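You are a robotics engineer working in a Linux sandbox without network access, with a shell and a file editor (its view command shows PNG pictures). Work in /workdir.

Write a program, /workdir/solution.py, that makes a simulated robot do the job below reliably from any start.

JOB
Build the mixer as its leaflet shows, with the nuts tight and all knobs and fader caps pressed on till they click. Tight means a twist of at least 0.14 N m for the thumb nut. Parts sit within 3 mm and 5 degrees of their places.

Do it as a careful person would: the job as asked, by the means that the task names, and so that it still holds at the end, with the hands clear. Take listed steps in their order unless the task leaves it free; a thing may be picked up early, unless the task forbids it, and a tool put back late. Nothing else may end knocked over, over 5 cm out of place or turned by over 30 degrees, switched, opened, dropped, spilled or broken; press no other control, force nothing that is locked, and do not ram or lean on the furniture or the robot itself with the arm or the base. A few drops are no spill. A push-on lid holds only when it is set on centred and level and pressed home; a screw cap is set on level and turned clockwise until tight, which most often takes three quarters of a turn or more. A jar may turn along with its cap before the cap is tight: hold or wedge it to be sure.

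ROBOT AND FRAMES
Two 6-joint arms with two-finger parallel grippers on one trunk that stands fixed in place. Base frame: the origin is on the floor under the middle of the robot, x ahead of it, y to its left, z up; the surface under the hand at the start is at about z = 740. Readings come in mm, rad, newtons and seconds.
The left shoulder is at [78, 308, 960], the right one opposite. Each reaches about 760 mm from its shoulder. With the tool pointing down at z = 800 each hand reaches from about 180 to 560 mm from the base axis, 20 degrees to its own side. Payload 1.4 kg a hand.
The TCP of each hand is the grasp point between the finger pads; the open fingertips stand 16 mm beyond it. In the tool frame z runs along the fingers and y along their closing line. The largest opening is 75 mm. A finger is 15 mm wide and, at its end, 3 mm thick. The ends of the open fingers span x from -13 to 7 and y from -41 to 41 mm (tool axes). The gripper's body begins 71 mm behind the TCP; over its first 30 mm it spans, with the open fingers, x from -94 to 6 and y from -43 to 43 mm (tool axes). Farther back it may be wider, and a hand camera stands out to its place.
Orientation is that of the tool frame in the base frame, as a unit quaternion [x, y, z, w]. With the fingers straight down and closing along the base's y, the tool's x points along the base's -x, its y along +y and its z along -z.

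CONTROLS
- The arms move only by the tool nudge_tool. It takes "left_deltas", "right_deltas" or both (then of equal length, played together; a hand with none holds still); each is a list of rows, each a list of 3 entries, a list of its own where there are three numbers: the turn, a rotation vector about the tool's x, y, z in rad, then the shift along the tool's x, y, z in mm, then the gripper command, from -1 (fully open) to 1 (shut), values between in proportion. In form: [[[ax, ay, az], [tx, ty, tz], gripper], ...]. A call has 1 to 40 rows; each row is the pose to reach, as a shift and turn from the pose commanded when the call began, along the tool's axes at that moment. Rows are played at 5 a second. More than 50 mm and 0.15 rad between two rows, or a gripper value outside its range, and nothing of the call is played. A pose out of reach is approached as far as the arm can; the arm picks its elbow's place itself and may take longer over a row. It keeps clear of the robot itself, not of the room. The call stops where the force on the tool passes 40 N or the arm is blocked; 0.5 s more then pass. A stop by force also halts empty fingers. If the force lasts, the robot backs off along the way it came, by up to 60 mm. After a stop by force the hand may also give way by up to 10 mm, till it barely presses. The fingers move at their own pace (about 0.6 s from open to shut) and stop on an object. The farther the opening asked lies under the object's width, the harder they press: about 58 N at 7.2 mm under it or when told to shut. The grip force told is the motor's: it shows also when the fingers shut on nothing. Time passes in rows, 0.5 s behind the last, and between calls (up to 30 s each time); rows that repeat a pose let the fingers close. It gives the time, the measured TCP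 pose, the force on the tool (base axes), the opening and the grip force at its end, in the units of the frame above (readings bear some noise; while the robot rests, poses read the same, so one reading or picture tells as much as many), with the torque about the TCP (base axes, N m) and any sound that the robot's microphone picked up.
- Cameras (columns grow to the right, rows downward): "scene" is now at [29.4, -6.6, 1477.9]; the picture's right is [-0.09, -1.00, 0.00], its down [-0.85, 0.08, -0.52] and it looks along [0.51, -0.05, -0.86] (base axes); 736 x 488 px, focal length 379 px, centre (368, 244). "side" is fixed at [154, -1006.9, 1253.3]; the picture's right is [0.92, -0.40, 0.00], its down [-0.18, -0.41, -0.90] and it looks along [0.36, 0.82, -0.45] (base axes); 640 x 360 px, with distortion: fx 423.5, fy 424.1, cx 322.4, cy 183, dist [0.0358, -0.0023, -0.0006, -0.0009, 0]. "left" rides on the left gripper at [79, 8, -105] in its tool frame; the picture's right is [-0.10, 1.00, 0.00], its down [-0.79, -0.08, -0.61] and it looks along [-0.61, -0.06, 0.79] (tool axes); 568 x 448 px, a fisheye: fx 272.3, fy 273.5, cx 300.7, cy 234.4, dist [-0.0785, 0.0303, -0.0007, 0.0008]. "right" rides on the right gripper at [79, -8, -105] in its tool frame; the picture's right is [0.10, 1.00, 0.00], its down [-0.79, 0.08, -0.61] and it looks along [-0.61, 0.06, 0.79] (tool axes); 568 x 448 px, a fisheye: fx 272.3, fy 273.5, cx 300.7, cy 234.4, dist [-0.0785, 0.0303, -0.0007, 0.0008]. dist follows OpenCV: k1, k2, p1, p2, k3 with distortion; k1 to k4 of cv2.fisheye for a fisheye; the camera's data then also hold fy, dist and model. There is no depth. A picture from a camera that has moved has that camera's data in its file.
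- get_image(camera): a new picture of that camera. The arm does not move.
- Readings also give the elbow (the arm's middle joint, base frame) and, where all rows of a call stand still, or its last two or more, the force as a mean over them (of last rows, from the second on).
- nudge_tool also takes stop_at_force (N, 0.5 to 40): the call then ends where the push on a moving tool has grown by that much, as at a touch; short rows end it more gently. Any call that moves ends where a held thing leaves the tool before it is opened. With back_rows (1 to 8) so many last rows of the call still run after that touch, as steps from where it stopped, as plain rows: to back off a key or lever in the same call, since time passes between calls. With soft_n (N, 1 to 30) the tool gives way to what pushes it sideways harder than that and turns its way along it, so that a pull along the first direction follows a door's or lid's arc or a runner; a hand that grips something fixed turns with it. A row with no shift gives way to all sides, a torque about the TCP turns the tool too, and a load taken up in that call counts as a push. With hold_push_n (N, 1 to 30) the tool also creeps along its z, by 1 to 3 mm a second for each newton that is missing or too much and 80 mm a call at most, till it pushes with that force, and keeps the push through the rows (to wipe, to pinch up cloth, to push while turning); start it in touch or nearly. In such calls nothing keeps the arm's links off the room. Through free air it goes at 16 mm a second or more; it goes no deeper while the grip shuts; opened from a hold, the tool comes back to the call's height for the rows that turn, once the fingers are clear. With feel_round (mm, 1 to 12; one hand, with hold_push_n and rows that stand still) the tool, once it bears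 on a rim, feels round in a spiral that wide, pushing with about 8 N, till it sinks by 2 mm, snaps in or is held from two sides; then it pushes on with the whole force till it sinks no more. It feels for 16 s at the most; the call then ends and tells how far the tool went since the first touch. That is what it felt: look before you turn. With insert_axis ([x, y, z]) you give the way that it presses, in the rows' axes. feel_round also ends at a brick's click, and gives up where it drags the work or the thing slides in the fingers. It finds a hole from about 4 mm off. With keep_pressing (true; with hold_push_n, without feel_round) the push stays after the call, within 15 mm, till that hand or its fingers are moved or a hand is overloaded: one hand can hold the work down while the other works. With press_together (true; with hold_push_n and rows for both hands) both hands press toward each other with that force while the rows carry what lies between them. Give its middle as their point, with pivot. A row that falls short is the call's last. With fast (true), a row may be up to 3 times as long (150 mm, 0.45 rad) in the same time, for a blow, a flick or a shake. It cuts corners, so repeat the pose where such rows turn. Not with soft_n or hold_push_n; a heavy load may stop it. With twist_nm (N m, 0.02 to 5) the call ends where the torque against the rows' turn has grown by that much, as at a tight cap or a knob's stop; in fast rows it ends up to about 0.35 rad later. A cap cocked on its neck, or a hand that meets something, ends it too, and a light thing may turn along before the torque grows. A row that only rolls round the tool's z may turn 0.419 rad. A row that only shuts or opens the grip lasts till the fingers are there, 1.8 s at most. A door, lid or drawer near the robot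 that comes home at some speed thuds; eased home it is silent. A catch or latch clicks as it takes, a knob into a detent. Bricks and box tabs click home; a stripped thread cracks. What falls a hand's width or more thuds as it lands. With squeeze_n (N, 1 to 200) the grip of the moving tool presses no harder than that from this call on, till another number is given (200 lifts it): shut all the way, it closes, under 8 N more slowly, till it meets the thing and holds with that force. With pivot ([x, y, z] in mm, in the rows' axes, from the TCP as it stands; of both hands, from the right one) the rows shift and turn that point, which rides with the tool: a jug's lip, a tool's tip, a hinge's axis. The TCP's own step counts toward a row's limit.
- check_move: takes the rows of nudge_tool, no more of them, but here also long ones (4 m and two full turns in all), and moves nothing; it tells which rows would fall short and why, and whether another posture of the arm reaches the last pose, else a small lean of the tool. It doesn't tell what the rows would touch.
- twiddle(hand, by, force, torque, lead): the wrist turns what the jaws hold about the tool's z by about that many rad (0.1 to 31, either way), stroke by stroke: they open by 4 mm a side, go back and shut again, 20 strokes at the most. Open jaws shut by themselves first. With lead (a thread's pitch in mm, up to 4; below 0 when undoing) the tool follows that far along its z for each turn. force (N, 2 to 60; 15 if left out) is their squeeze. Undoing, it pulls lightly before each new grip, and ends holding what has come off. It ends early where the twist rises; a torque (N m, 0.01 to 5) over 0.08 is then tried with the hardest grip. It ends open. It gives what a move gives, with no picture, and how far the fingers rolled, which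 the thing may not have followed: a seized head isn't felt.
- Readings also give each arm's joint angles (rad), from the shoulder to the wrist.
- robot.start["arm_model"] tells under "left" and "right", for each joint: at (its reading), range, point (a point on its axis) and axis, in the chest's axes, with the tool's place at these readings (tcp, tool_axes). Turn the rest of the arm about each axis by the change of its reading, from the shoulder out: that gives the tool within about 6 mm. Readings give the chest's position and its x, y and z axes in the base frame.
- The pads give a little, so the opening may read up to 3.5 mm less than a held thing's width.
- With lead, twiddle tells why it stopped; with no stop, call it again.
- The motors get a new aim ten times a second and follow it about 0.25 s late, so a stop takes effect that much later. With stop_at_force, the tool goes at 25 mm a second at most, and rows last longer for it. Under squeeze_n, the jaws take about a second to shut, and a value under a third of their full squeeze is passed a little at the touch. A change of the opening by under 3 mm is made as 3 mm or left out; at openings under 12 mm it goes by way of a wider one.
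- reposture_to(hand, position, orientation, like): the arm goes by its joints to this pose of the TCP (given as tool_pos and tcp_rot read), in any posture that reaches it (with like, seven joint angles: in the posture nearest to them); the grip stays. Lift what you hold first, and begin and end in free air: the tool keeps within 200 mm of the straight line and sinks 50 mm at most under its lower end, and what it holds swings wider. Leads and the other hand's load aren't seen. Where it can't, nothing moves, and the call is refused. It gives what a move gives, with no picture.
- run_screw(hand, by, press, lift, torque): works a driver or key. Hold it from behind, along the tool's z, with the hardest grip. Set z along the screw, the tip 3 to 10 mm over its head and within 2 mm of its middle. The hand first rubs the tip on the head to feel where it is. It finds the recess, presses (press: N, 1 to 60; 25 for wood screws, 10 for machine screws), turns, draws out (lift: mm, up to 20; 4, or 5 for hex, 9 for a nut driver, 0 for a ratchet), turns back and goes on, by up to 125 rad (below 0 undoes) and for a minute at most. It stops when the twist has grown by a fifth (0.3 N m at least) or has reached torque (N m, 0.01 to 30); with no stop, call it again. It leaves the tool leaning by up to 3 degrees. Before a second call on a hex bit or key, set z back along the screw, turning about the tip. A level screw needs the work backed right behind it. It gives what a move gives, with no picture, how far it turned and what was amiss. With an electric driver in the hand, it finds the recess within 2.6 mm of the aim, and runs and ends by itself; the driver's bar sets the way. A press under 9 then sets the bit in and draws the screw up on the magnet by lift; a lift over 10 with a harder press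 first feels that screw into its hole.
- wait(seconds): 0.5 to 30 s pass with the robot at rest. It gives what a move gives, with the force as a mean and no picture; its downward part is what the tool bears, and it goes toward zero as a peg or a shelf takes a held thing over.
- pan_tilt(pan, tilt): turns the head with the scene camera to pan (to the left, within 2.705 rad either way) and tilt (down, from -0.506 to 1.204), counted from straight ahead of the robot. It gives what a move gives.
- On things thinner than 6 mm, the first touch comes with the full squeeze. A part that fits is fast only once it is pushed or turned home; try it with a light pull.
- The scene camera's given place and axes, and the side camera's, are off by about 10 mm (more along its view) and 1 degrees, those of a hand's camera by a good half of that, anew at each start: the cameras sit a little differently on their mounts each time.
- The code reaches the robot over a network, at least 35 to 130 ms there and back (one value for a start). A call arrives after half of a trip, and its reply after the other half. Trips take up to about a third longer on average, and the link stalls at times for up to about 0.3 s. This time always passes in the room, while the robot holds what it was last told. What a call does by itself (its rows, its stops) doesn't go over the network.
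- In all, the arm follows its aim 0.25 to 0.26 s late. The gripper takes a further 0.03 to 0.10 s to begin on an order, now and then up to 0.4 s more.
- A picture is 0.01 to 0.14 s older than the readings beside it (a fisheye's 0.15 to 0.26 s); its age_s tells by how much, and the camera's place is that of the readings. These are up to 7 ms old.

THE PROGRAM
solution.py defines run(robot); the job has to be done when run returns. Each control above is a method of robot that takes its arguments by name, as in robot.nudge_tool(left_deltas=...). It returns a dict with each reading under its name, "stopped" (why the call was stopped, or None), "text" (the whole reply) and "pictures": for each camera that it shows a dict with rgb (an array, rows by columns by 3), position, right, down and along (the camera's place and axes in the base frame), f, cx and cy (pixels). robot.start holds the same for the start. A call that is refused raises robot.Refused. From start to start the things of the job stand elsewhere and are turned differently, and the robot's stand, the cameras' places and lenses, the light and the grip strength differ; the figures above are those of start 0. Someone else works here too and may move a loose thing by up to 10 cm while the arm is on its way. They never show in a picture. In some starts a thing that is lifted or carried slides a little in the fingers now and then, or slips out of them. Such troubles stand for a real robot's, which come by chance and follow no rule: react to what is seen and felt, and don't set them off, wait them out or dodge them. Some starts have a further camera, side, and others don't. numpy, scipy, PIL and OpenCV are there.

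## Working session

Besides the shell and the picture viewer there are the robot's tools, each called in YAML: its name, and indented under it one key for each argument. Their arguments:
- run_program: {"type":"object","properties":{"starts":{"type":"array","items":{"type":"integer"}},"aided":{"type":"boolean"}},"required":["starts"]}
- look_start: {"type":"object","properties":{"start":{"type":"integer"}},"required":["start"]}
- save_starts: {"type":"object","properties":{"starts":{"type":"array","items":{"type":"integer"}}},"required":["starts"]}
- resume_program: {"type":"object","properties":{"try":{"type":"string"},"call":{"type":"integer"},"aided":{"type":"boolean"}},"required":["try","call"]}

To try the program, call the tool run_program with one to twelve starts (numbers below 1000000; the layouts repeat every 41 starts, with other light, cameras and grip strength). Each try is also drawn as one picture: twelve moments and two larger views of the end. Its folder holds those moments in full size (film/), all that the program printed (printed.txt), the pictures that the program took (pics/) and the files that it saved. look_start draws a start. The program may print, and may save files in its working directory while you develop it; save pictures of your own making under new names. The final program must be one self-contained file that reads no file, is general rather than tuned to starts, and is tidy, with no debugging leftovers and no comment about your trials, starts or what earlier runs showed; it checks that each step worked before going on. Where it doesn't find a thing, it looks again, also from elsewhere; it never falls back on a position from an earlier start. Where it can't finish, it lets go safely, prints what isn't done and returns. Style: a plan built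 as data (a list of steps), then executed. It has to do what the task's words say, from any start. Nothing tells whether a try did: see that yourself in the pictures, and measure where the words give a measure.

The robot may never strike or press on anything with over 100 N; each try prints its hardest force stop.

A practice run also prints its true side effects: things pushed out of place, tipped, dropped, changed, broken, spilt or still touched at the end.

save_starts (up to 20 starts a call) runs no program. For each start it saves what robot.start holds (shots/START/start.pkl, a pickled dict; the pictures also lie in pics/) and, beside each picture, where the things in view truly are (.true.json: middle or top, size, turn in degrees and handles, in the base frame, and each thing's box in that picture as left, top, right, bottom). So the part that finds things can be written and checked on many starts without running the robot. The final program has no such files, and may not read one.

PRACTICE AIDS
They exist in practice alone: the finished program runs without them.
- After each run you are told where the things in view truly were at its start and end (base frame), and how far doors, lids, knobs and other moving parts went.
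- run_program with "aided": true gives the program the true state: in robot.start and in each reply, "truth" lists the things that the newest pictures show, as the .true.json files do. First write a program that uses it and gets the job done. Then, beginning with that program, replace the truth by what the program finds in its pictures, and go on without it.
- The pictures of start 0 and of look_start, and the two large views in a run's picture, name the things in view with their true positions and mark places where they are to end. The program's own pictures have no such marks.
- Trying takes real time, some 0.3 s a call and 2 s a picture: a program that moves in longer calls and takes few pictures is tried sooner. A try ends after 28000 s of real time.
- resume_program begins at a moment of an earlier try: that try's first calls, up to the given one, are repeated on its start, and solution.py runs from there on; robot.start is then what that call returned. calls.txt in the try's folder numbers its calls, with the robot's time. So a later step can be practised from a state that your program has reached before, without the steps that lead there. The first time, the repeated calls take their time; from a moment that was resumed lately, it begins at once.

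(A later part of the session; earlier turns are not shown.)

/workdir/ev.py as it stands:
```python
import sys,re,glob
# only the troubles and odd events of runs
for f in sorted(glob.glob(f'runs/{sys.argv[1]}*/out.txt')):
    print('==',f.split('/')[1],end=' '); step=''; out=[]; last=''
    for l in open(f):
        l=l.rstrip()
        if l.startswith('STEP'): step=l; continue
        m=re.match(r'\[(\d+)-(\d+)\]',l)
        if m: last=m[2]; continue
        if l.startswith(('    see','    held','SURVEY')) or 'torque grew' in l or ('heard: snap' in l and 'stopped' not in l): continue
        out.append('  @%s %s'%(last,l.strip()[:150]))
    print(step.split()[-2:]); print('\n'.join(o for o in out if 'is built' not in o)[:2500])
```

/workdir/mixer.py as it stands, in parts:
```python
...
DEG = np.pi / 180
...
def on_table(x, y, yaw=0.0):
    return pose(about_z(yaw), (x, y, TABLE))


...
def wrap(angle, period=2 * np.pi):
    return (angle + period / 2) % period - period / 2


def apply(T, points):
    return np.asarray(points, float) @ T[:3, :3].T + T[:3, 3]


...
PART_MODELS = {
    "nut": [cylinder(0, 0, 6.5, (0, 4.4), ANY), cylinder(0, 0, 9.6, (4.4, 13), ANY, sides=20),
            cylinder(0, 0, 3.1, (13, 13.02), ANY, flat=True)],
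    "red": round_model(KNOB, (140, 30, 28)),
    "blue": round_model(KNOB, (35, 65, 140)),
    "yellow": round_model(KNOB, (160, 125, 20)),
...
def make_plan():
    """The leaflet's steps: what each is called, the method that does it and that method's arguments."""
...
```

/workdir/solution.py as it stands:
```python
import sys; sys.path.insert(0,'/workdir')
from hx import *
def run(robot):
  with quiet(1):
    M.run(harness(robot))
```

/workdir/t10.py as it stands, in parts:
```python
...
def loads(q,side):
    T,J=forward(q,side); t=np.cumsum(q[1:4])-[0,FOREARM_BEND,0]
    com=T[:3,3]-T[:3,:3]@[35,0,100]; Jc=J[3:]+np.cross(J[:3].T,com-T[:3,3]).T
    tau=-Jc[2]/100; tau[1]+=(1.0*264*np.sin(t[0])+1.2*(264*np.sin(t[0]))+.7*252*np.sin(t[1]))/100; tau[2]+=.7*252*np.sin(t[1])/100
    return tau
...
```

run_program:
  starts: [94,95,96,97,100,101,102,103]
  aided: true

```text
start 94: the program ran to its end; ended at 1912 s after 993 calls; force stops 0; side effects: none; picture: runs/063_start94/film.png
truly, at the start (base frame, mm): mixer case middle [557.0, -74.0, 770.0], turned -88.0 degrees; channel card middle [522.0, 289.0, 776.0], turned -85.0 degrees; channel card middle [534.0, 157.0, 776.0], turned -85.0 degrees; channel card middle [526.0, 245.0, 776.0], turned -85.0 degrees; main card middle [530.0, 201.0, 776.0], turned -85.0 degrees; faceplate middle [552.0, -402.0, 758.0], turned -111.0 degrees; thumb nut middle [377.0, 110.0, 746.0], turned -3.0 degrees; thumb nut middle [385.0, 226.0, 746.0], turned 6.0 degrees; thumb nut middle [425.0, -152.0, 746.0], turned 141.0 degrees; thumb nut middle [385.0, -428.0, 746.0], turned -53.0 degrees; red knob middle [328.0, -131.0, 749.0], turned -41.0 degrees; red knob middle [335.0, 232.0, 749.0], turned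 -178.0 degrees; red knob middle [344.0, -357.0, 749.0], turned 55.0 degrees; blue knob middle [379.0, 338.0, 749.0], turned 106.0 degrees; blue knob middle [347.0, 56.0, 749.0], turned 17.0 degrees; blue knob middle [391.0, 38.0, 749.0], turned 29.0 degrees
truly, at the end (base frame, mm): mixer case middle [414.0, -37.0, 770.0], turned -96.0 degrees; channel card middle [421.0, 31.0, 778.0], turned -96.0 degrees; channel card middle [411.0, -60.0, 778.0], turned -96.0 degrees; channel card middle [416.0, -15.0, 778.0], turned -96.0 degrees; main card middle [407.0, -106.0, 778.0], turned -96.0 degrees; faceplate middle [414.0, -37.0, 808.0], turned -96.0 degrees; thumb nut middle [349.0, 81.0, 799.0], turned 9.0 degrees; thumb nut middle [501.0, 65.0, 799.0], turned -25.0 degrees; thumb nut middle [478.0, -156.0, 799.0], turned 66.0 degrees; thumb nut middle [327.0, -140.0, 799.0], turned 74.0 degrees; red knob middle [468.0, -20.0, 803.0], turned 77.0 degrees; red knob middle [473.0, 26.0, 803.0], turned -120.0 degrees; red knob middle [463.0, -66.0, 803.0], turned 173.0 degrees; blue knob middle [425.0, -62.0, 803.0], turned 149.0 degrees; blue knob middle [430.0, -16.0, 803.0], turned 91.0 degrees; blue knob middle [435.0, 30.0, 803.0], turned 11.0 degrees
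The mixer is built.

start 95: the program ran to its end; ended at 2247 s after 1127 calls; force stops 0; side effects: none; picture: runs/063_start95/film.png
truly, at the start (base frame, mm): mixer case middle [631.0, -100.0, 770.0], turned -95.0 degrees; channel card middle [648.0, 297.0, 776.0], turned -124.0 degrees; channel card middle [573.0, 188.0, 776.0], turned -124.0 degrees; channel card middle [623.0, 261.0, 776.0], turned -124.0 degrees; main card middle [598.0, 225.0, 776.0], turned -124.0 degrees; faceplate middle [679.0, -403.0, 758.0], turned -13.0 degrees; thumb nut middle [433.0, 85.0, 746.0], turned 173.0 degrees; thumb nut middle [499.0, 53.0, 746.0], turned -138.0 degrees; thumb nut middle [402.0, -206.0, 746.0], turned -174.0 degrees; thumb nut middle [398.0, -135.0, 746.0], turned 178.0 degrees; red knob middle [451.0, 154.0, 749.0], turned 100.0 degrees; red knob middle [451.0, -194.0, 749.0], turned -59.0 degrees; red knob middle [408.0, -30.0, 749.0], turned 132.0 degrees; blue knob middle [426.0, 217.0, 749.0], turned 159.0 degrees; blue knob middle [446.0, 22.0, 749.0], turned -101.0 degrees; blue knob middle [389.0, 276.0, 749.0], turned 137.0 degrees
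truly, at the end (base frame, mm): mixer case middle [440.0, 3.0, 770.0], turned -91.0 degrees; channel card middle [442.0, 72.0, 778.0], turned -91.0 degrees; channel card middle [440.0, -20.0, 778.0], turned -91.0 degrees; channel card middle [441.0, 25.0, 778.0], turned -91.0 degrees; main card middle [439.0, -66.0, 778.0], turned -91.0 degrees; faceplate middle [440.0, 3.0, 808.0], turned -91.0 degrees; thumb nut middle [518.0, 112.0, 799.0], turned 175.0 degrees; thumb nut middle [366.0, 115.0, 799.0], turned -77.0 degrees; thumb nut middle [363.0, -107.0, 799.0], turned -108.0 degrees; thumb nut middle [514.0, -110.0, 799.0], turned 173.0 degrees; red knob middle [494.0, 71.0, 803.0], turned -173.0 degrees; red knob middle [492.0, -21.0, 803.0], turned 69.0 degrees; red knob middle [493.0, 25.0, 803.0], turned 146.0 degrees; blue knob middle [456.0, 71.0, 803.0], turned 171.0 degrees; blue knob middle [455.0, 25.0, 803.0], turned -178.0 degrees; blue knob middle [454.0, -20.0, 803.0], turned -164.0 degrees
The mixer is built.

start 96: the program ran to its end; ended at 2213 s after 1128 calls; force stops 0; side effects: none; picture: runs/063_start96/film.png
truly, at the start (base frame, mm): mixer case middle [591.0, -18.0, 770.0], turned -89.0 degrees; channel card middle [602.0, 341.0, 776.0], turned -93.0 degrees; channel card middle [595.0, 210.0, 776.0], turned -93.0 degrees; channel card middle [600.0, 297.0, 776.0], turned -93.0 degrees; main card middle [597.0, 253.0, 776.0], turned -93.0 degrees; faceplate middle [661.0, -390.0, 758.0], turned -13.0 degrees; thumb nut middle [405.0, 239.0, 746.0], turned 139.0 degrees; thumb nut middle [427.0, 94.0, 746.0], turned 152.0 degrees; thumb nut middle [427.0, -247.0, 746.0], turned -167.0 degrees; thumb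 nut middle [464.0, -291.0, 746.0], turned 12.0 degrees; red knob middle [398.0, 407.0, 749.0], turned -84.0 degrees; red knob middle [356.0, -1.0, 749.0], turned 70.0 degrees; red knob middle [464.0, -235.0, 749.0], turned 6.0 degrees; blue knob middle [568.0, 410.0, 749.0], turned 68.0 degrees; blue knob middle [472.0, 140.0, 749.0], turned -5.0 degrees; blue knob middle [486.0, 185.0, 749.0], turned -85.0 degrees
truly, at the end (base frame, mm): mixer case middle [438.0, -2.0, 770.0], turned -92.0 degrees; channel card middle [440.0, 67.0, 778.0], turned -92.0 degrees; channel card middle [437.0, -25.0, 778.0], turned -92.0 degrees; channel card middle [439.0, 21.0, 778.0], turned -92.0 degrees; main card middle [437.0, -70.0, 778.0], turned -92.0 degrees; faceplate middle [438.0, -2.0, 808.0], turned -92.0 degrees; thumb nut middle [517.0, 107.0, 799.0], turned 132.0 degrees; thumb nut middle [365.0, 111.0, 799.0], turned 148.0 degrees; thumb nut middle [511.0, -115.0, 799.0], turned 175.0 degrees; thumb nut middle [359.0, -111.0, 799.0], turned 120.0 degrees; red knob middle [492.0, 65.0, 803.0], turned -26.0 degrees; red knob middle [491.0, 20.0, 803.0], turned 70.0 degrees; red knob middle [489.0, -27.0, 803.0], turned -87.0 degrees; blue knob middle [451.0, -26.0, 803.0], turned 7.0 degrees; blue knob middle [453.0, 21.0, 803.0], turned 80.0 degrees; blue knob middle [454.0, 66.0, 803.0], turned -57.0 degrees
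The mixer is built.

start 97: the program ran to its end; ended at 2070 s after 1054 calls; force stops 0; side effects: none; picture: runs/063_start97/film.png
truly, at the start (base frame, mm): mixer case middle [565.0, 75.0, 770.0], turned -88.0 degrees; channel card middle [585.0, 417.0, 776.0], turned -103.0 degrees; channel card middle [555.0, 289.0, 776.0], turned -103.0 degrees; channel card middle [575.0, 375.0, 776.0], turned -103.0 degrees; main card middle [565.0, 332.0, 776.0], turned -103.0 degrees; faceplate middle [727.0, -301.0, 758.0], turned 5.0 degrees; thumb nut middle [417.0, 376.0, 746.0], turned 139.0 degrees; thumb nut middle [357.0, -51.0, 746.0], turned -20.0 degrees; thumb nut middle [380.0, 92.0, 746.0], turned 156.0 degrees; thumb nut middle [408.0, -328.0, 746.0], turned -159.0 degrees; red knob middle [432.0, 239.0, 749.0], turned -115.0 degrees; red knob middle [358.0, 191.0, 749.0], turned -77.0 degrees; red knob middle [413.0, -188.0, 749.0], turned -150.0 degrees; blue knob middle [380.0, 49.0, 749.0], turned -9.0 degrees; blue knob middle [531.0, -145.0, 749.0], turned -10.0 degrees; blue knob middle [425.0, 275.0, 749.0], turned 3.0 degrees
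truly, at the end (base frame, mm): mixer case middle [419.0, 7.0, 770.0], turned -87.0 degrees; channel card middle [415.0, 76.0, 778.0], turned -87.0 degrees; channel card middle [420.0, -16.0, 778.0], turned -87.0 degrees; channel card middle [417.0, 30.0, 778.0], turned -87.0 degrees; main card middle [422.0, -62.0, 778.0], turned -87.0 degrees; faceplate middle [418.0, 6.0, 808.0], turned -87.0 degrees; thumb nut middle [338.0, 114.0, 799.0], turned 102.0 degrees; thumb nut middle [348.0, -107.0, 799.0], turned -97.0 degrees; thumb nut middle [489.0, 121.0, 799.0], turned 163.0 degrees; thumb nut middle [500.0, -100.0, 799.0], turned -152.0 degrees; red knob middle [469.0, 33.0, 803.0], turned 142.0 degrees; red knob middle [467.0, 78.0, 803.0], turned -43.0 degrees; red knob middle [471.0, -14.0, 803.0], turned -28.0 degrees; blue knob middle [429.0, 76.0, 803.0], turned 6.0 degrees; blue knob middle [434.0, -16.0, 803.0], turned 143.0 degrees; blue knob middle [431.0, 31.0, 803.0], turned 6.0 degrees
The mixer is built.

start 100: the program ran to its end; ended at 2006 s after 1038 calls; force stops 0; side effects: none; picture: runs/063_start100/film.png
truly, at the start (base frame, mm): mixer case middle [580.0, 18.0, 770.0], turned -88.0 degrees; channel card middle [622.0, 382.0, 776.0], turned -81.0 degrees; channel card middle [643.0, 251.0, 776.0], turned -81.0 degrees; channel card middle [629.0, 338.0, 776.0], turned -81.0 degrees; main card middle [636.0, 295.0, 776.0], turned -81.0 degrees; faceplate middle [726.0, -351.0, 758.0], turned 144.0 degrees; thumb nut middle [493.0, 484.0, 746.0], turned 9.0 degrees; thumb nut middle [455.0, 241.0, 746.0], turned -89.0 degrees; thumb nut middle [449.0, 107.0, 746.0], turned -47.0 degrees; thumb nut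 middle [487.0, -356.0, 746.0], turned -177.0 degrees; red knob middle [562.0, 460.0, 749.0], turned -44.0 degrees; red knob middle [491.0, 198.0, 749.0], turned -17.0 degrees; red knob middle [401.0, 16.0, 749.0], turned -140.0 degrees; blue knob middle [402.0, -91.0, 749.0], turned -64.0 degrees; blue knob middle [491.0, -242.0, 749.0], turned -116.0 degrees; blue knob middle [391.0, 80.0, 749.0], turned -128.0 degrees
truly, at the end (base frame, mm): mixer case middle [442.0, -7.0, 770.0], turned -89.0 degrees; channel card middle [441.0, 61.0, 778.0], turned -89.0 degrees; channel card middle [442.0, -30.0, 778.0], turned -89.0 degrees; channel card middle [442.0, 15.0, 778.0], turned -89.0 degrees; main card middle [443.0, -76.0, 778.0], turned -89.0 degrees; faceplate middle [442.0, -8.0, 808.0], turned -89.0 degrees; thumb nut middle [364.0, 103.0, 799.0], turned -25.0 degrees; thumb nut middle [519.0, -117.0, 799.0], turned -154.0 degrees; thumb nut middle [516.0, 105.0, 799.0], turned -16.0 degrees; thumb nut middle [367.0, -119.0, 799.0], turned 169.0 degrees; red knob middle [494.0, 16.0, 803.0], turned -87.0 degrees; red knob middle [493.0, 62.0, 803.0], turned 45.0 degrees; red knob middle [494.0, -30.0, 803.0], turned 89.0 degrees; blue knob middle [456.0, 15.0, 803.0], turned -151.0 degrees; blue knob middle [456.0, -30.0, 803.0], turned -21.0 degrees; blue knob middle [455.0, 61.0, 803.0], turned -126.0 degrees
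The mixer is built.

start 101: the program ran to its end; ended at 1894 s after 973 calls; force stops 0; side effects: none; picture: runs/063_start101/film.png
truly, at the start (base frame, mm): mixer case middle [616.0, 38.0, 770.0], turned -106.0 degrees; channel card middle [639.0, 368.0, 776.0], turned -92.0 degrees; channel card middle [635.0, 236.0, 776.0], turned -92.0 degrees; channel card middle [638.0, 324.0, 776.0], turned -92.0 degrees; main card middle [637.0, 280.0, 776.0], turned -92.0 degrees; faceplate middle [653.0, -293.0, 758.0], turned -88.0 degrees; thumb nut middle [472.0, 282.0, 746.0], turned 62.0 degrees; thumb nut middle [384.0, 292.0, 746.0], turned -138.0 degrees; thumb nut middle [443.0, -171.0, 746.0], turned 136.0 degrees; thumb nut middle [437.0, -233.0, 746.0], turned 162.0 degrees; red knob middle [578.0, 523.0, 749.0], turned 172.0 degrees; red knob middle [429.0, 277.0, 749.0], turned 40.0 degrees; red knob middle [494.0, -319.0, 749.0], turned 61.0 degrees; blue knob middle [431.0, 349.0, 749.0], turned 102.0 degrees; blue knob middle [488.0, -381.0, 749.0], turned -16.0 degrees; blue knob middle [395.0, 205.0, 749.0], turned -90.0 degrees
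truly, at the end (base frame, mm): mixer case middle [428.0, 13.0, 770.0], turned -87.0 degrees; channel card middle [424.0, 81.0, 778.0], turned -87.0 degrees; channel card middle [429.0, -10.0, 778.0], turned -87.0 degrees; channel card middle [426.0, 36.0, 778.0], turned -87.0 degrees; main card middle [432.0, -56.0, 778.0], turned -87.0 degrees; faceplate middle [429.0, 13.0, 808.0], turned -87.0 degrees; thumb nut middle [498.0, 128.0, 799.0], turned 29.0 degrees; thumb nut middle [346.0, 119.0, 799.0], turned -164.0 degrees; thumb nut middle [358.0, -102.0, 799.0], turned 83.0 degrees; thumb nut middle [510.0, -94.0, 799.0], turned 163.0 degrees; red knob middle [481.0, -7.0, 803.0], turned 114.0 degrees; red knob middle [476.0, 84.0, 803.0], turned 87.0 degrees; red knob middle [478.0, 39.0, 803.0], turned 93.0 degrees; blue knob middle [440.0, 37.0, 803.0], turned -1.0 degrees; blue knob middle [443.0, -9.0, 803.0], turned 106.0 degrees; blue knob middle [438.0, 82.0, 803.0], turned -100.0 degrees
The mixer is built.

start 102: the program ran to its end; ended at 2151 s after 1151 calls; force stops 0; side effects: none; picture: runs/063_start102/film.png
truly, at the start (base frame, mm): mixer case middle [554.0, 41.0, 770.0], turned -94.0 degrees; channel card middle [559.0, 391.0, 776.0], turned -69.0 degrees; channel card middle [608.0, 268.0, 776.0], turned -69.0 degrees; channel card middle [575.0, 350.0, 776.0], turned -69.0 degrees; main card middle [591.0, 309.0, 776.0], turned -69.0 degrees; faceplate middle [592.0, -303.0, 758.0], turned -123.0 degrees; thumb nut middle [418.0, 114.0, 746.0], turned 66.0 degrees; thumb nut middle [560.0, 470.0, 746.0], turned -157.0 degrees; thumb nut middle [362.0, -299.0, 746.0], turned -169.0 degrees; thumb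 nut middle [357.0, 31.0, 746.0], turned 113.0 degrees; red knob middle [313.0, 71.0, 749.0], turned 70.0 degrees; red knob middle [418.0, 369.0, 749.0], turned 144.0 degrees; red knob middle [395.0, 27.0, 749.0], turned 82.0 degrees; blue knob middle [418.0, -96.0, 749.0], turned -70.0 degrees; blue knob middle [318.0, 249.0, 749.0], turned 17.0 degrees; blue knob middle [360.0, 300.0, 749.0], turned 118.0 degrees
truly, at the end (base frame, mm): mixer case middle [402.0, 5.0, 770.0], turned -87.0 degrees; channel card middle [399.0, 73.0, 778.0], turned -87.0 degrees; channel card middle [403.0, -18.0, 778.0], turned -87.0 degrees; channel card middle [401.0, 28.0, 778.0], turned -87.0 degrees; main card middle [406.0, -64.0, 778.0], turned -87.0 degrees; faceplate middle [403.0, 5.0, 808.0], turned -87.0 degrees; thumb nut middle [322.0, 112.0, 799.0], turned 147.0 degrees; thumb nut middle [483.0, -103.0, 799.0], turned 117.0 degrees; thumb nut middle [332.0, -109.0, 799.0], turned 173.0 degrees; thumb nut middle [473.0, 119.0, 799.0], turned 118.0 degrees; red knob middle [451.0, 76.0, 803.0], turned 132.0 degrees; red knob middle [453.0, 30.0, 803.0], turned 9.0 degrees; red knob middle [455.0, -16.0, 803.0], turned 23.0 degrees; blue knob middle [417.0, -18.0, 803.0], turned 171.0 degrees; blue knob middle [413.0, 74.0, 803.0], turned 4.0 degrees; blue knob middle [415.0, 28.0, 803.0], turned 105.0 degrees
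The mixer is built.

start 103: the program ran to its end; ended at 2193 s after 1141 calls; force stops 0; side effects: none; picture: runs/063_start103/film.png
truly, at the start (base frame, mm): mixer case middle [605.0, 54.0, 770.0], turned -111.0 degrees; channel card middle [629.0, 422.0, 776.0], turned -75.0 degrees; channel card middle [662.0, 294.0, 776.0], turned -75.0 degrees; channel card middle [640.0, 379.0, 776.0], turned -75.0 degrees; main card middle [651.0, 337.0, 776.0], turned -75.0 degrees; faceplate middle [643.0, -265.0, 758.0], turned -97.0 degrees; thumb nut middle [395.0, 431.0, 746.0], turned -156.0 degrees; thumb nut middle [413.0, 300.0, 746.0], turned -179.0 degrees; thumb nut middle [483.0, -196.0, 746.0], turned 22.0 degrees; thumb nut middle [438.0, -344.0, 746.0], turned 89.0 degrees; red knob middle [444.0, 54.0, 749.0], turned -88.0 degrees; red knob middle [381.0, -147.0, 749.0], turned -123.0 degrees; red knob middle [380.0, 16.0, 749.0], turned -56.0 degrees; blue knob middle [415.0, 93.0, 749.0], turned 95.0 degrees; blue knob middle [399.0, -42.0, 749.0], turned -73.0 degrees; blue knob middle [487.0, 289.0, 749.0], turned -22.0 degrees
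truly, at the end (base frame, mm): mixer case middle [440.0, 17.0, 770.0], turned -85.0 degrees; channel card middle [435.0, 85.0, 778.0], turned -85.0 degrees; channel card middle [442.0, -7.0, 778.0], turned -85.0 degrees; channel card middle [438.0, 39.0, 778.0], turned -85.0 degrees; main card middle [446.0, -52.0, 778.0], turned -85.0 degrees; faceplate middle [441.0, 17.0, 808.0], turned -85.0 degrees; thumb nut middle [506.0, 134.0, 799.0], turned 166.0 degrees; thumb nut middle [355.0, 120.0, 799.0], turned 156.0 degrees; thumb nut middle [375.0, -101.0, 799.0], turned -5.0 degrees; thumb nut middle [526.0, -87.0, 799.0], turned 142.0 degrees; red knob middle [486.0, 90.0, 803.0], turned -9.0 degrees; red knob middle [490.0, 44.0, 803.0], turned -117.0 degrees; red knob middle [494.0, -2.0, 803.0], turned -68.0 degrees; blue knob middle [452.0, 40.0, 803.0], turned 24.0 degrees; blue knob middle [456.0, -5.0, 803.0], turned 21.0 degrees; blue knob middle [449.0, 86.0, 803.0], turned -47.0 degrees
The mixer is built.
```

```bash
cd /workdir; python3 ev.py 063 | grep -v 'grip #'; cat > fin.py <<'E'
import json,glob,sys,numpy as np
from mixer import *
# final truth of an aided run: worst deviation of every part from its place on the case
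for d in sorted(glob.glob(f'/workdir/runs/{sys.argv[1]}*')):
    best=None
    for l in open(d+'/log.jsonl').readlines()[-40:]:
        t=json.loads(l)['r'].get('truth')
        if t and (best is None or len(t)>=len(best)): best=t
    c=[t for t in best if t['name']=='mixer case'][0]; C=inv(on_table(*c['centre'][:2],c['yaw']*DEG)); seats=[s[2] for s in make_plan() if len(s)>2 and isinstance(s[2],Seat)]
    out={}
    for t in best:
        k={'thumb':'nut','fader':'cap'}.get(t['name'].split()[0],t['name'].split()[0])
        if k in PART_MODELS:
            p=apply(C,t['centre']); e=min(norm(p[:2]-s.home[:2,3]) for s in seats if s.kind==k)
            out.setdefault(k,[]).append('%d/%.0f'%(t['foot_top_z'][0]-740,e)+('t%d'%t['tilt'] if t['tilt']>1 else '')+('y%d'%wrap(t['yaw']-c['yaw'],180) if k=='cap' else ''))
    print(d.split('/')[-1],*[k+' '+' '.join(v) for k,v in out.items()],sep=' | ')
E
python3 fin.py 063; python3 t87.py 063 | awk '{print $1,$3,$4,$(NF-4),$(NF-3),$(NF-2),$(NF-1),$NF}' | awk '{printf "%s%s", $0, (NR%2?"   ||  ":"\n")}'
```

```text
== 063_start100 ['#1032', 't1989']
== 063_start101 ['#966', 't1873']
== 063_start102 ['#1144', 't2131']
== 063_start103 ['#1135', 't2176']
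  @283 faceplate: the faceplate has been moved
== 063_start94 ['#987', 't1896']
== 063_start95 ['#1120', 't2224']
  @32 case in front of the robot: the red part is not where it was
== 063_start96 ['#1121', 't2191']
  @248 faceplate: the plate is out of reach
== 063_start97 ['#1047', 't2048']
063_start100 | nut 52/0 52/1 52/0 52/1 | red 54/1 54/1 54/1 | blue 54/1 54/0 54/1
063_start101 | nut 52/0 52/1 52/0 52/0 | red 54/0 54/1 54/1 | blue 54/1 54/0 54/1
063_start102 | nut 52/2 52/1 52/1 52/1 | red 54/1 54/1 54/1 | blue 54/1 54/1 54/1
063_start103 | nut 52/0 52/1 52/1 52/1 | red 54/0 54/0 54/1 | blue 54/1 54/0 54/1
063_start94 | nut 52/1 52/0 52/1 52/1 | red 54/0 54/0 54/1 | blue 54/1 54/1 54/0
063_start95 | nut 52/1 52/0 52/1 52/1 | red 54/1 54/0 54/1 | blue 54/1 54/1 54/0
063_start96 | nut 52/1 52/1 52/1 52/1 | red 54/0 54/1 54/0 | blue 54/1 54/1 54/1
063_start97 | nut 52/1 52/1 52/1 52/1 | red 54/1 54/1 54/1 | blue 54/1 54/1 54/1
063_start10 r [792.0, 224 25[r5/32] 8[r4/32] 5[r4/22] n12   ||  063_start10 r [792.0, 211 164[r24/30] 4[r4/30] 10[r4/21] n12
063_start10 r [792.0, 210 7[r5/30] 11[r7/30] 4[r5/21] n13   ||  063_start10 r [792.0, 211 178[r28/30] 6[r5/30] 11[r4/21] n12
063_start10 r [792.0, 225 28[r6/32] 11[r8/32] 4[r5/22] n12   ||  063_start10 r [792.0, 214 173[r28/30] 9[r5/30] 8[r4/21] n12
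063_start10 r [792.0, 211 7[r5/30] 7[r6/30] 5[r5/21] n13   ||  063_start10 r [792.0, 212 177[r28/30] 8[r5/30] 9[r4/21] n12
063_start10 r [792.0, 225 26[r6/32] 14[r8/32] 5[r5/22] n12   ||  063_start10 r [792.0, 212 163[r23/30] 8[r5/30] 8[r4/21] n12
063_start10 r [792.0, 210 7[r5/30] 8[r6/30] 4[r4/21] n13   ||  063_start10 r [792.0, 211 177[r28/30] 9[r5/30] 8[r4/21] n12
063_start10 r [792.0, 225 24[r5/32] 13[r8/32] 2[r4/22] n12   ||  063_start10 r [792.0, 212 163[r24/30] 6[r4/30] 10[r4/21] n12
063_start10 r [792.0, 205 209[r30/30] 4[r4/30] 4[r4/21] n12   ||  063_start10 r [792.0, 151 108[r16/22] 4[r5/22] 2[r4/15] n16
063_start94 r [792.0, 211 146[r24/30] 11[r8/30] 1[r5/21] n12   ||  063_start94 r [792.0, 213 170[r28/30] 5[r4/30] 11[r4/21] n12
063_start94 r [792.0, 225 216[r31/32] 12[r4/32] 0[r5/22] n11   ||  063_start94 r [792.0, 225 29[r6/32] 8[r4/32] 4[r4/22] n12
063_start95 r [792.0, 211 148[r24/30] 8[r4/30] 4[r5/21] n12   ||  063_start95 r [792.0, 207 149[r22/30] 10[r5/30] 6[r4/21] n12
063_start95 r [792.0, 225 218[r31/32] 14[r4/32] 3[r6/22] n11   ||  063_start95 r [792.0, 211 167[r24/30] 2[r5/30] 10[r4/21] n12
063_start96 r [792.0, 211 146[r24/30] 13[r8/30] 1[r5/21] n12   ||  063_start96 r [792.0, 183 116[r20/28] 9[r4/28] 3[r4/19] n13
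063_start96 r [792.0, 206 160[r23/30] 10[r7/30] 5[r5/21] n12   ||  063_start96 r [792.0, 212 171[r27/30] 10[r5/30] 8[r4/21] n12
063_start97 r [792.0, 225 27[r6/32] 14[r8/32] 5[r5/22] n12   ||  063_start97 r [792.0, 212 179[r28/30] 4[r5/30] 9[r4/21] n12
063_start97 r [792.0, 212 5[r5/30] 7[r6/30] 5[r4/21] n13   ||  063_start97 r [792.0, 212 176[r28/30] 8[r5/30] 7[r4/21] n12
```

```bash
cd /workdir && ls runs/063_start94 runs/063_start94/film; ls runs/063_start94/pics | tail -4; python3 -c "
import cv2; print(cv2.imread('runs/063_start94/film.png').shape)"
```

```text
runs/063_start94:
calls.txt
film
film.png
log.jsonl
out.txt
pics
printed.txt
q.txt
solution.py
st_0.pkl
st_164.pkl
st_184.pkl
st_207.pkl
st_228.pkl
st_257.pkl
st_289.pkl
st_370.pkl
st_452.pkl
st_537.pkl
st_623.pkl
st_655.pkl
st_697.pkl
st_727.pkl
st_753.pkl
st_803.pkl
st_832.pkl
st_860.pkl
st_887.pkl
st_924.pkl
st_959.pkl
st_987.pkl
st_s24.pkl
views.pkl

runs/063_start94/film:
00_0s.png
01_61s.png
02_127s.png
03_181s.png
04_287s.png
05_438s.png
06_687s.png
07_901s.png
08_1121s.png
09_1311s.png
10_1614s.png
11_1912s.png
991_right.json
991_right.png
998_right.json
998_right.png
(1000, 1280, 3)
```

View /workdir/runs/063_start94/film.png

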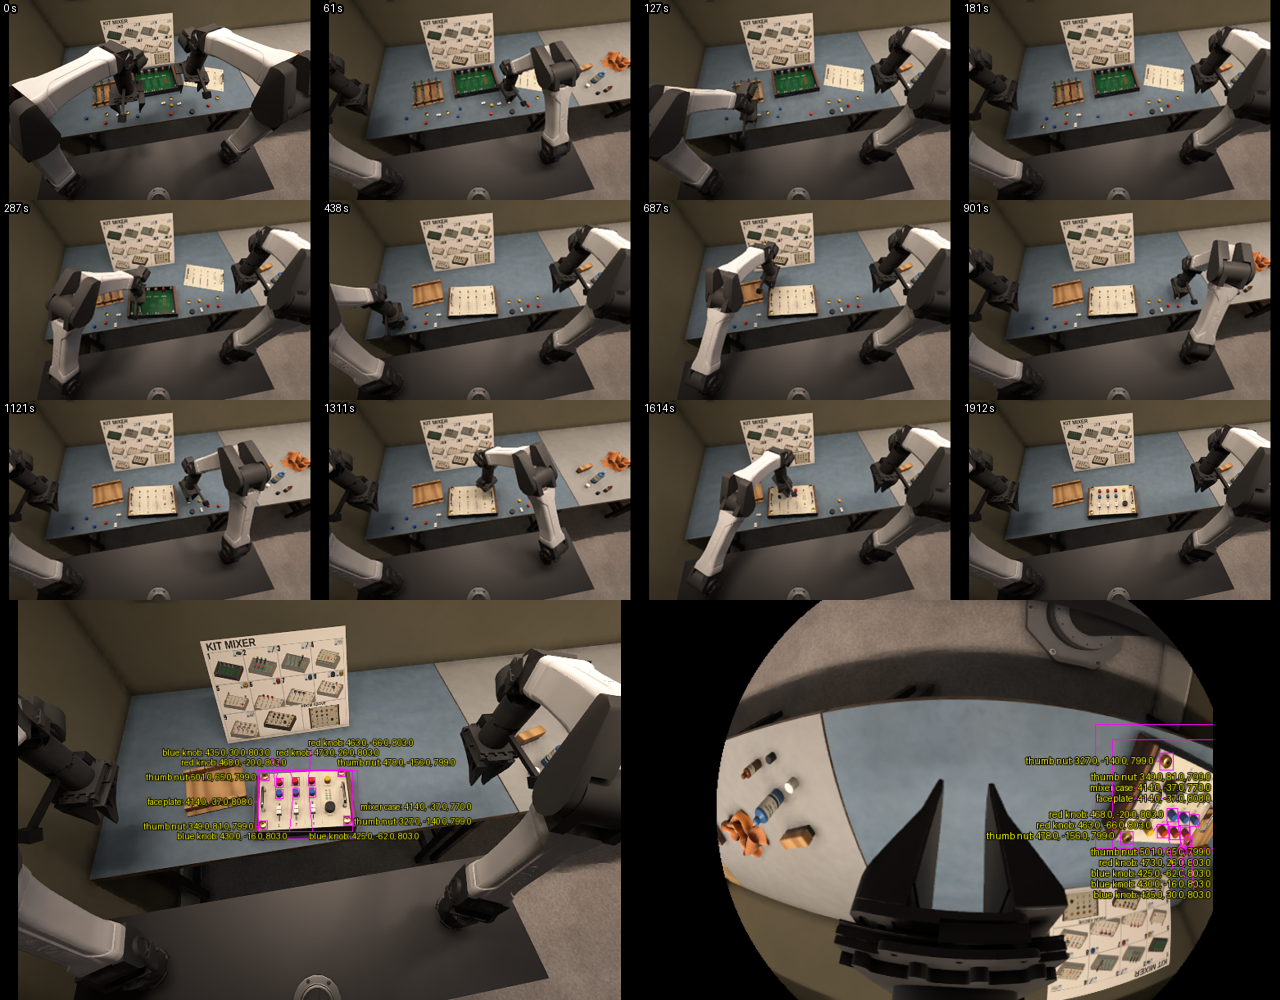

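```bash
cd /workdir && cp mixer.py solution.py && cp mixer.py good_v1.py
```

```text
(no output)
```

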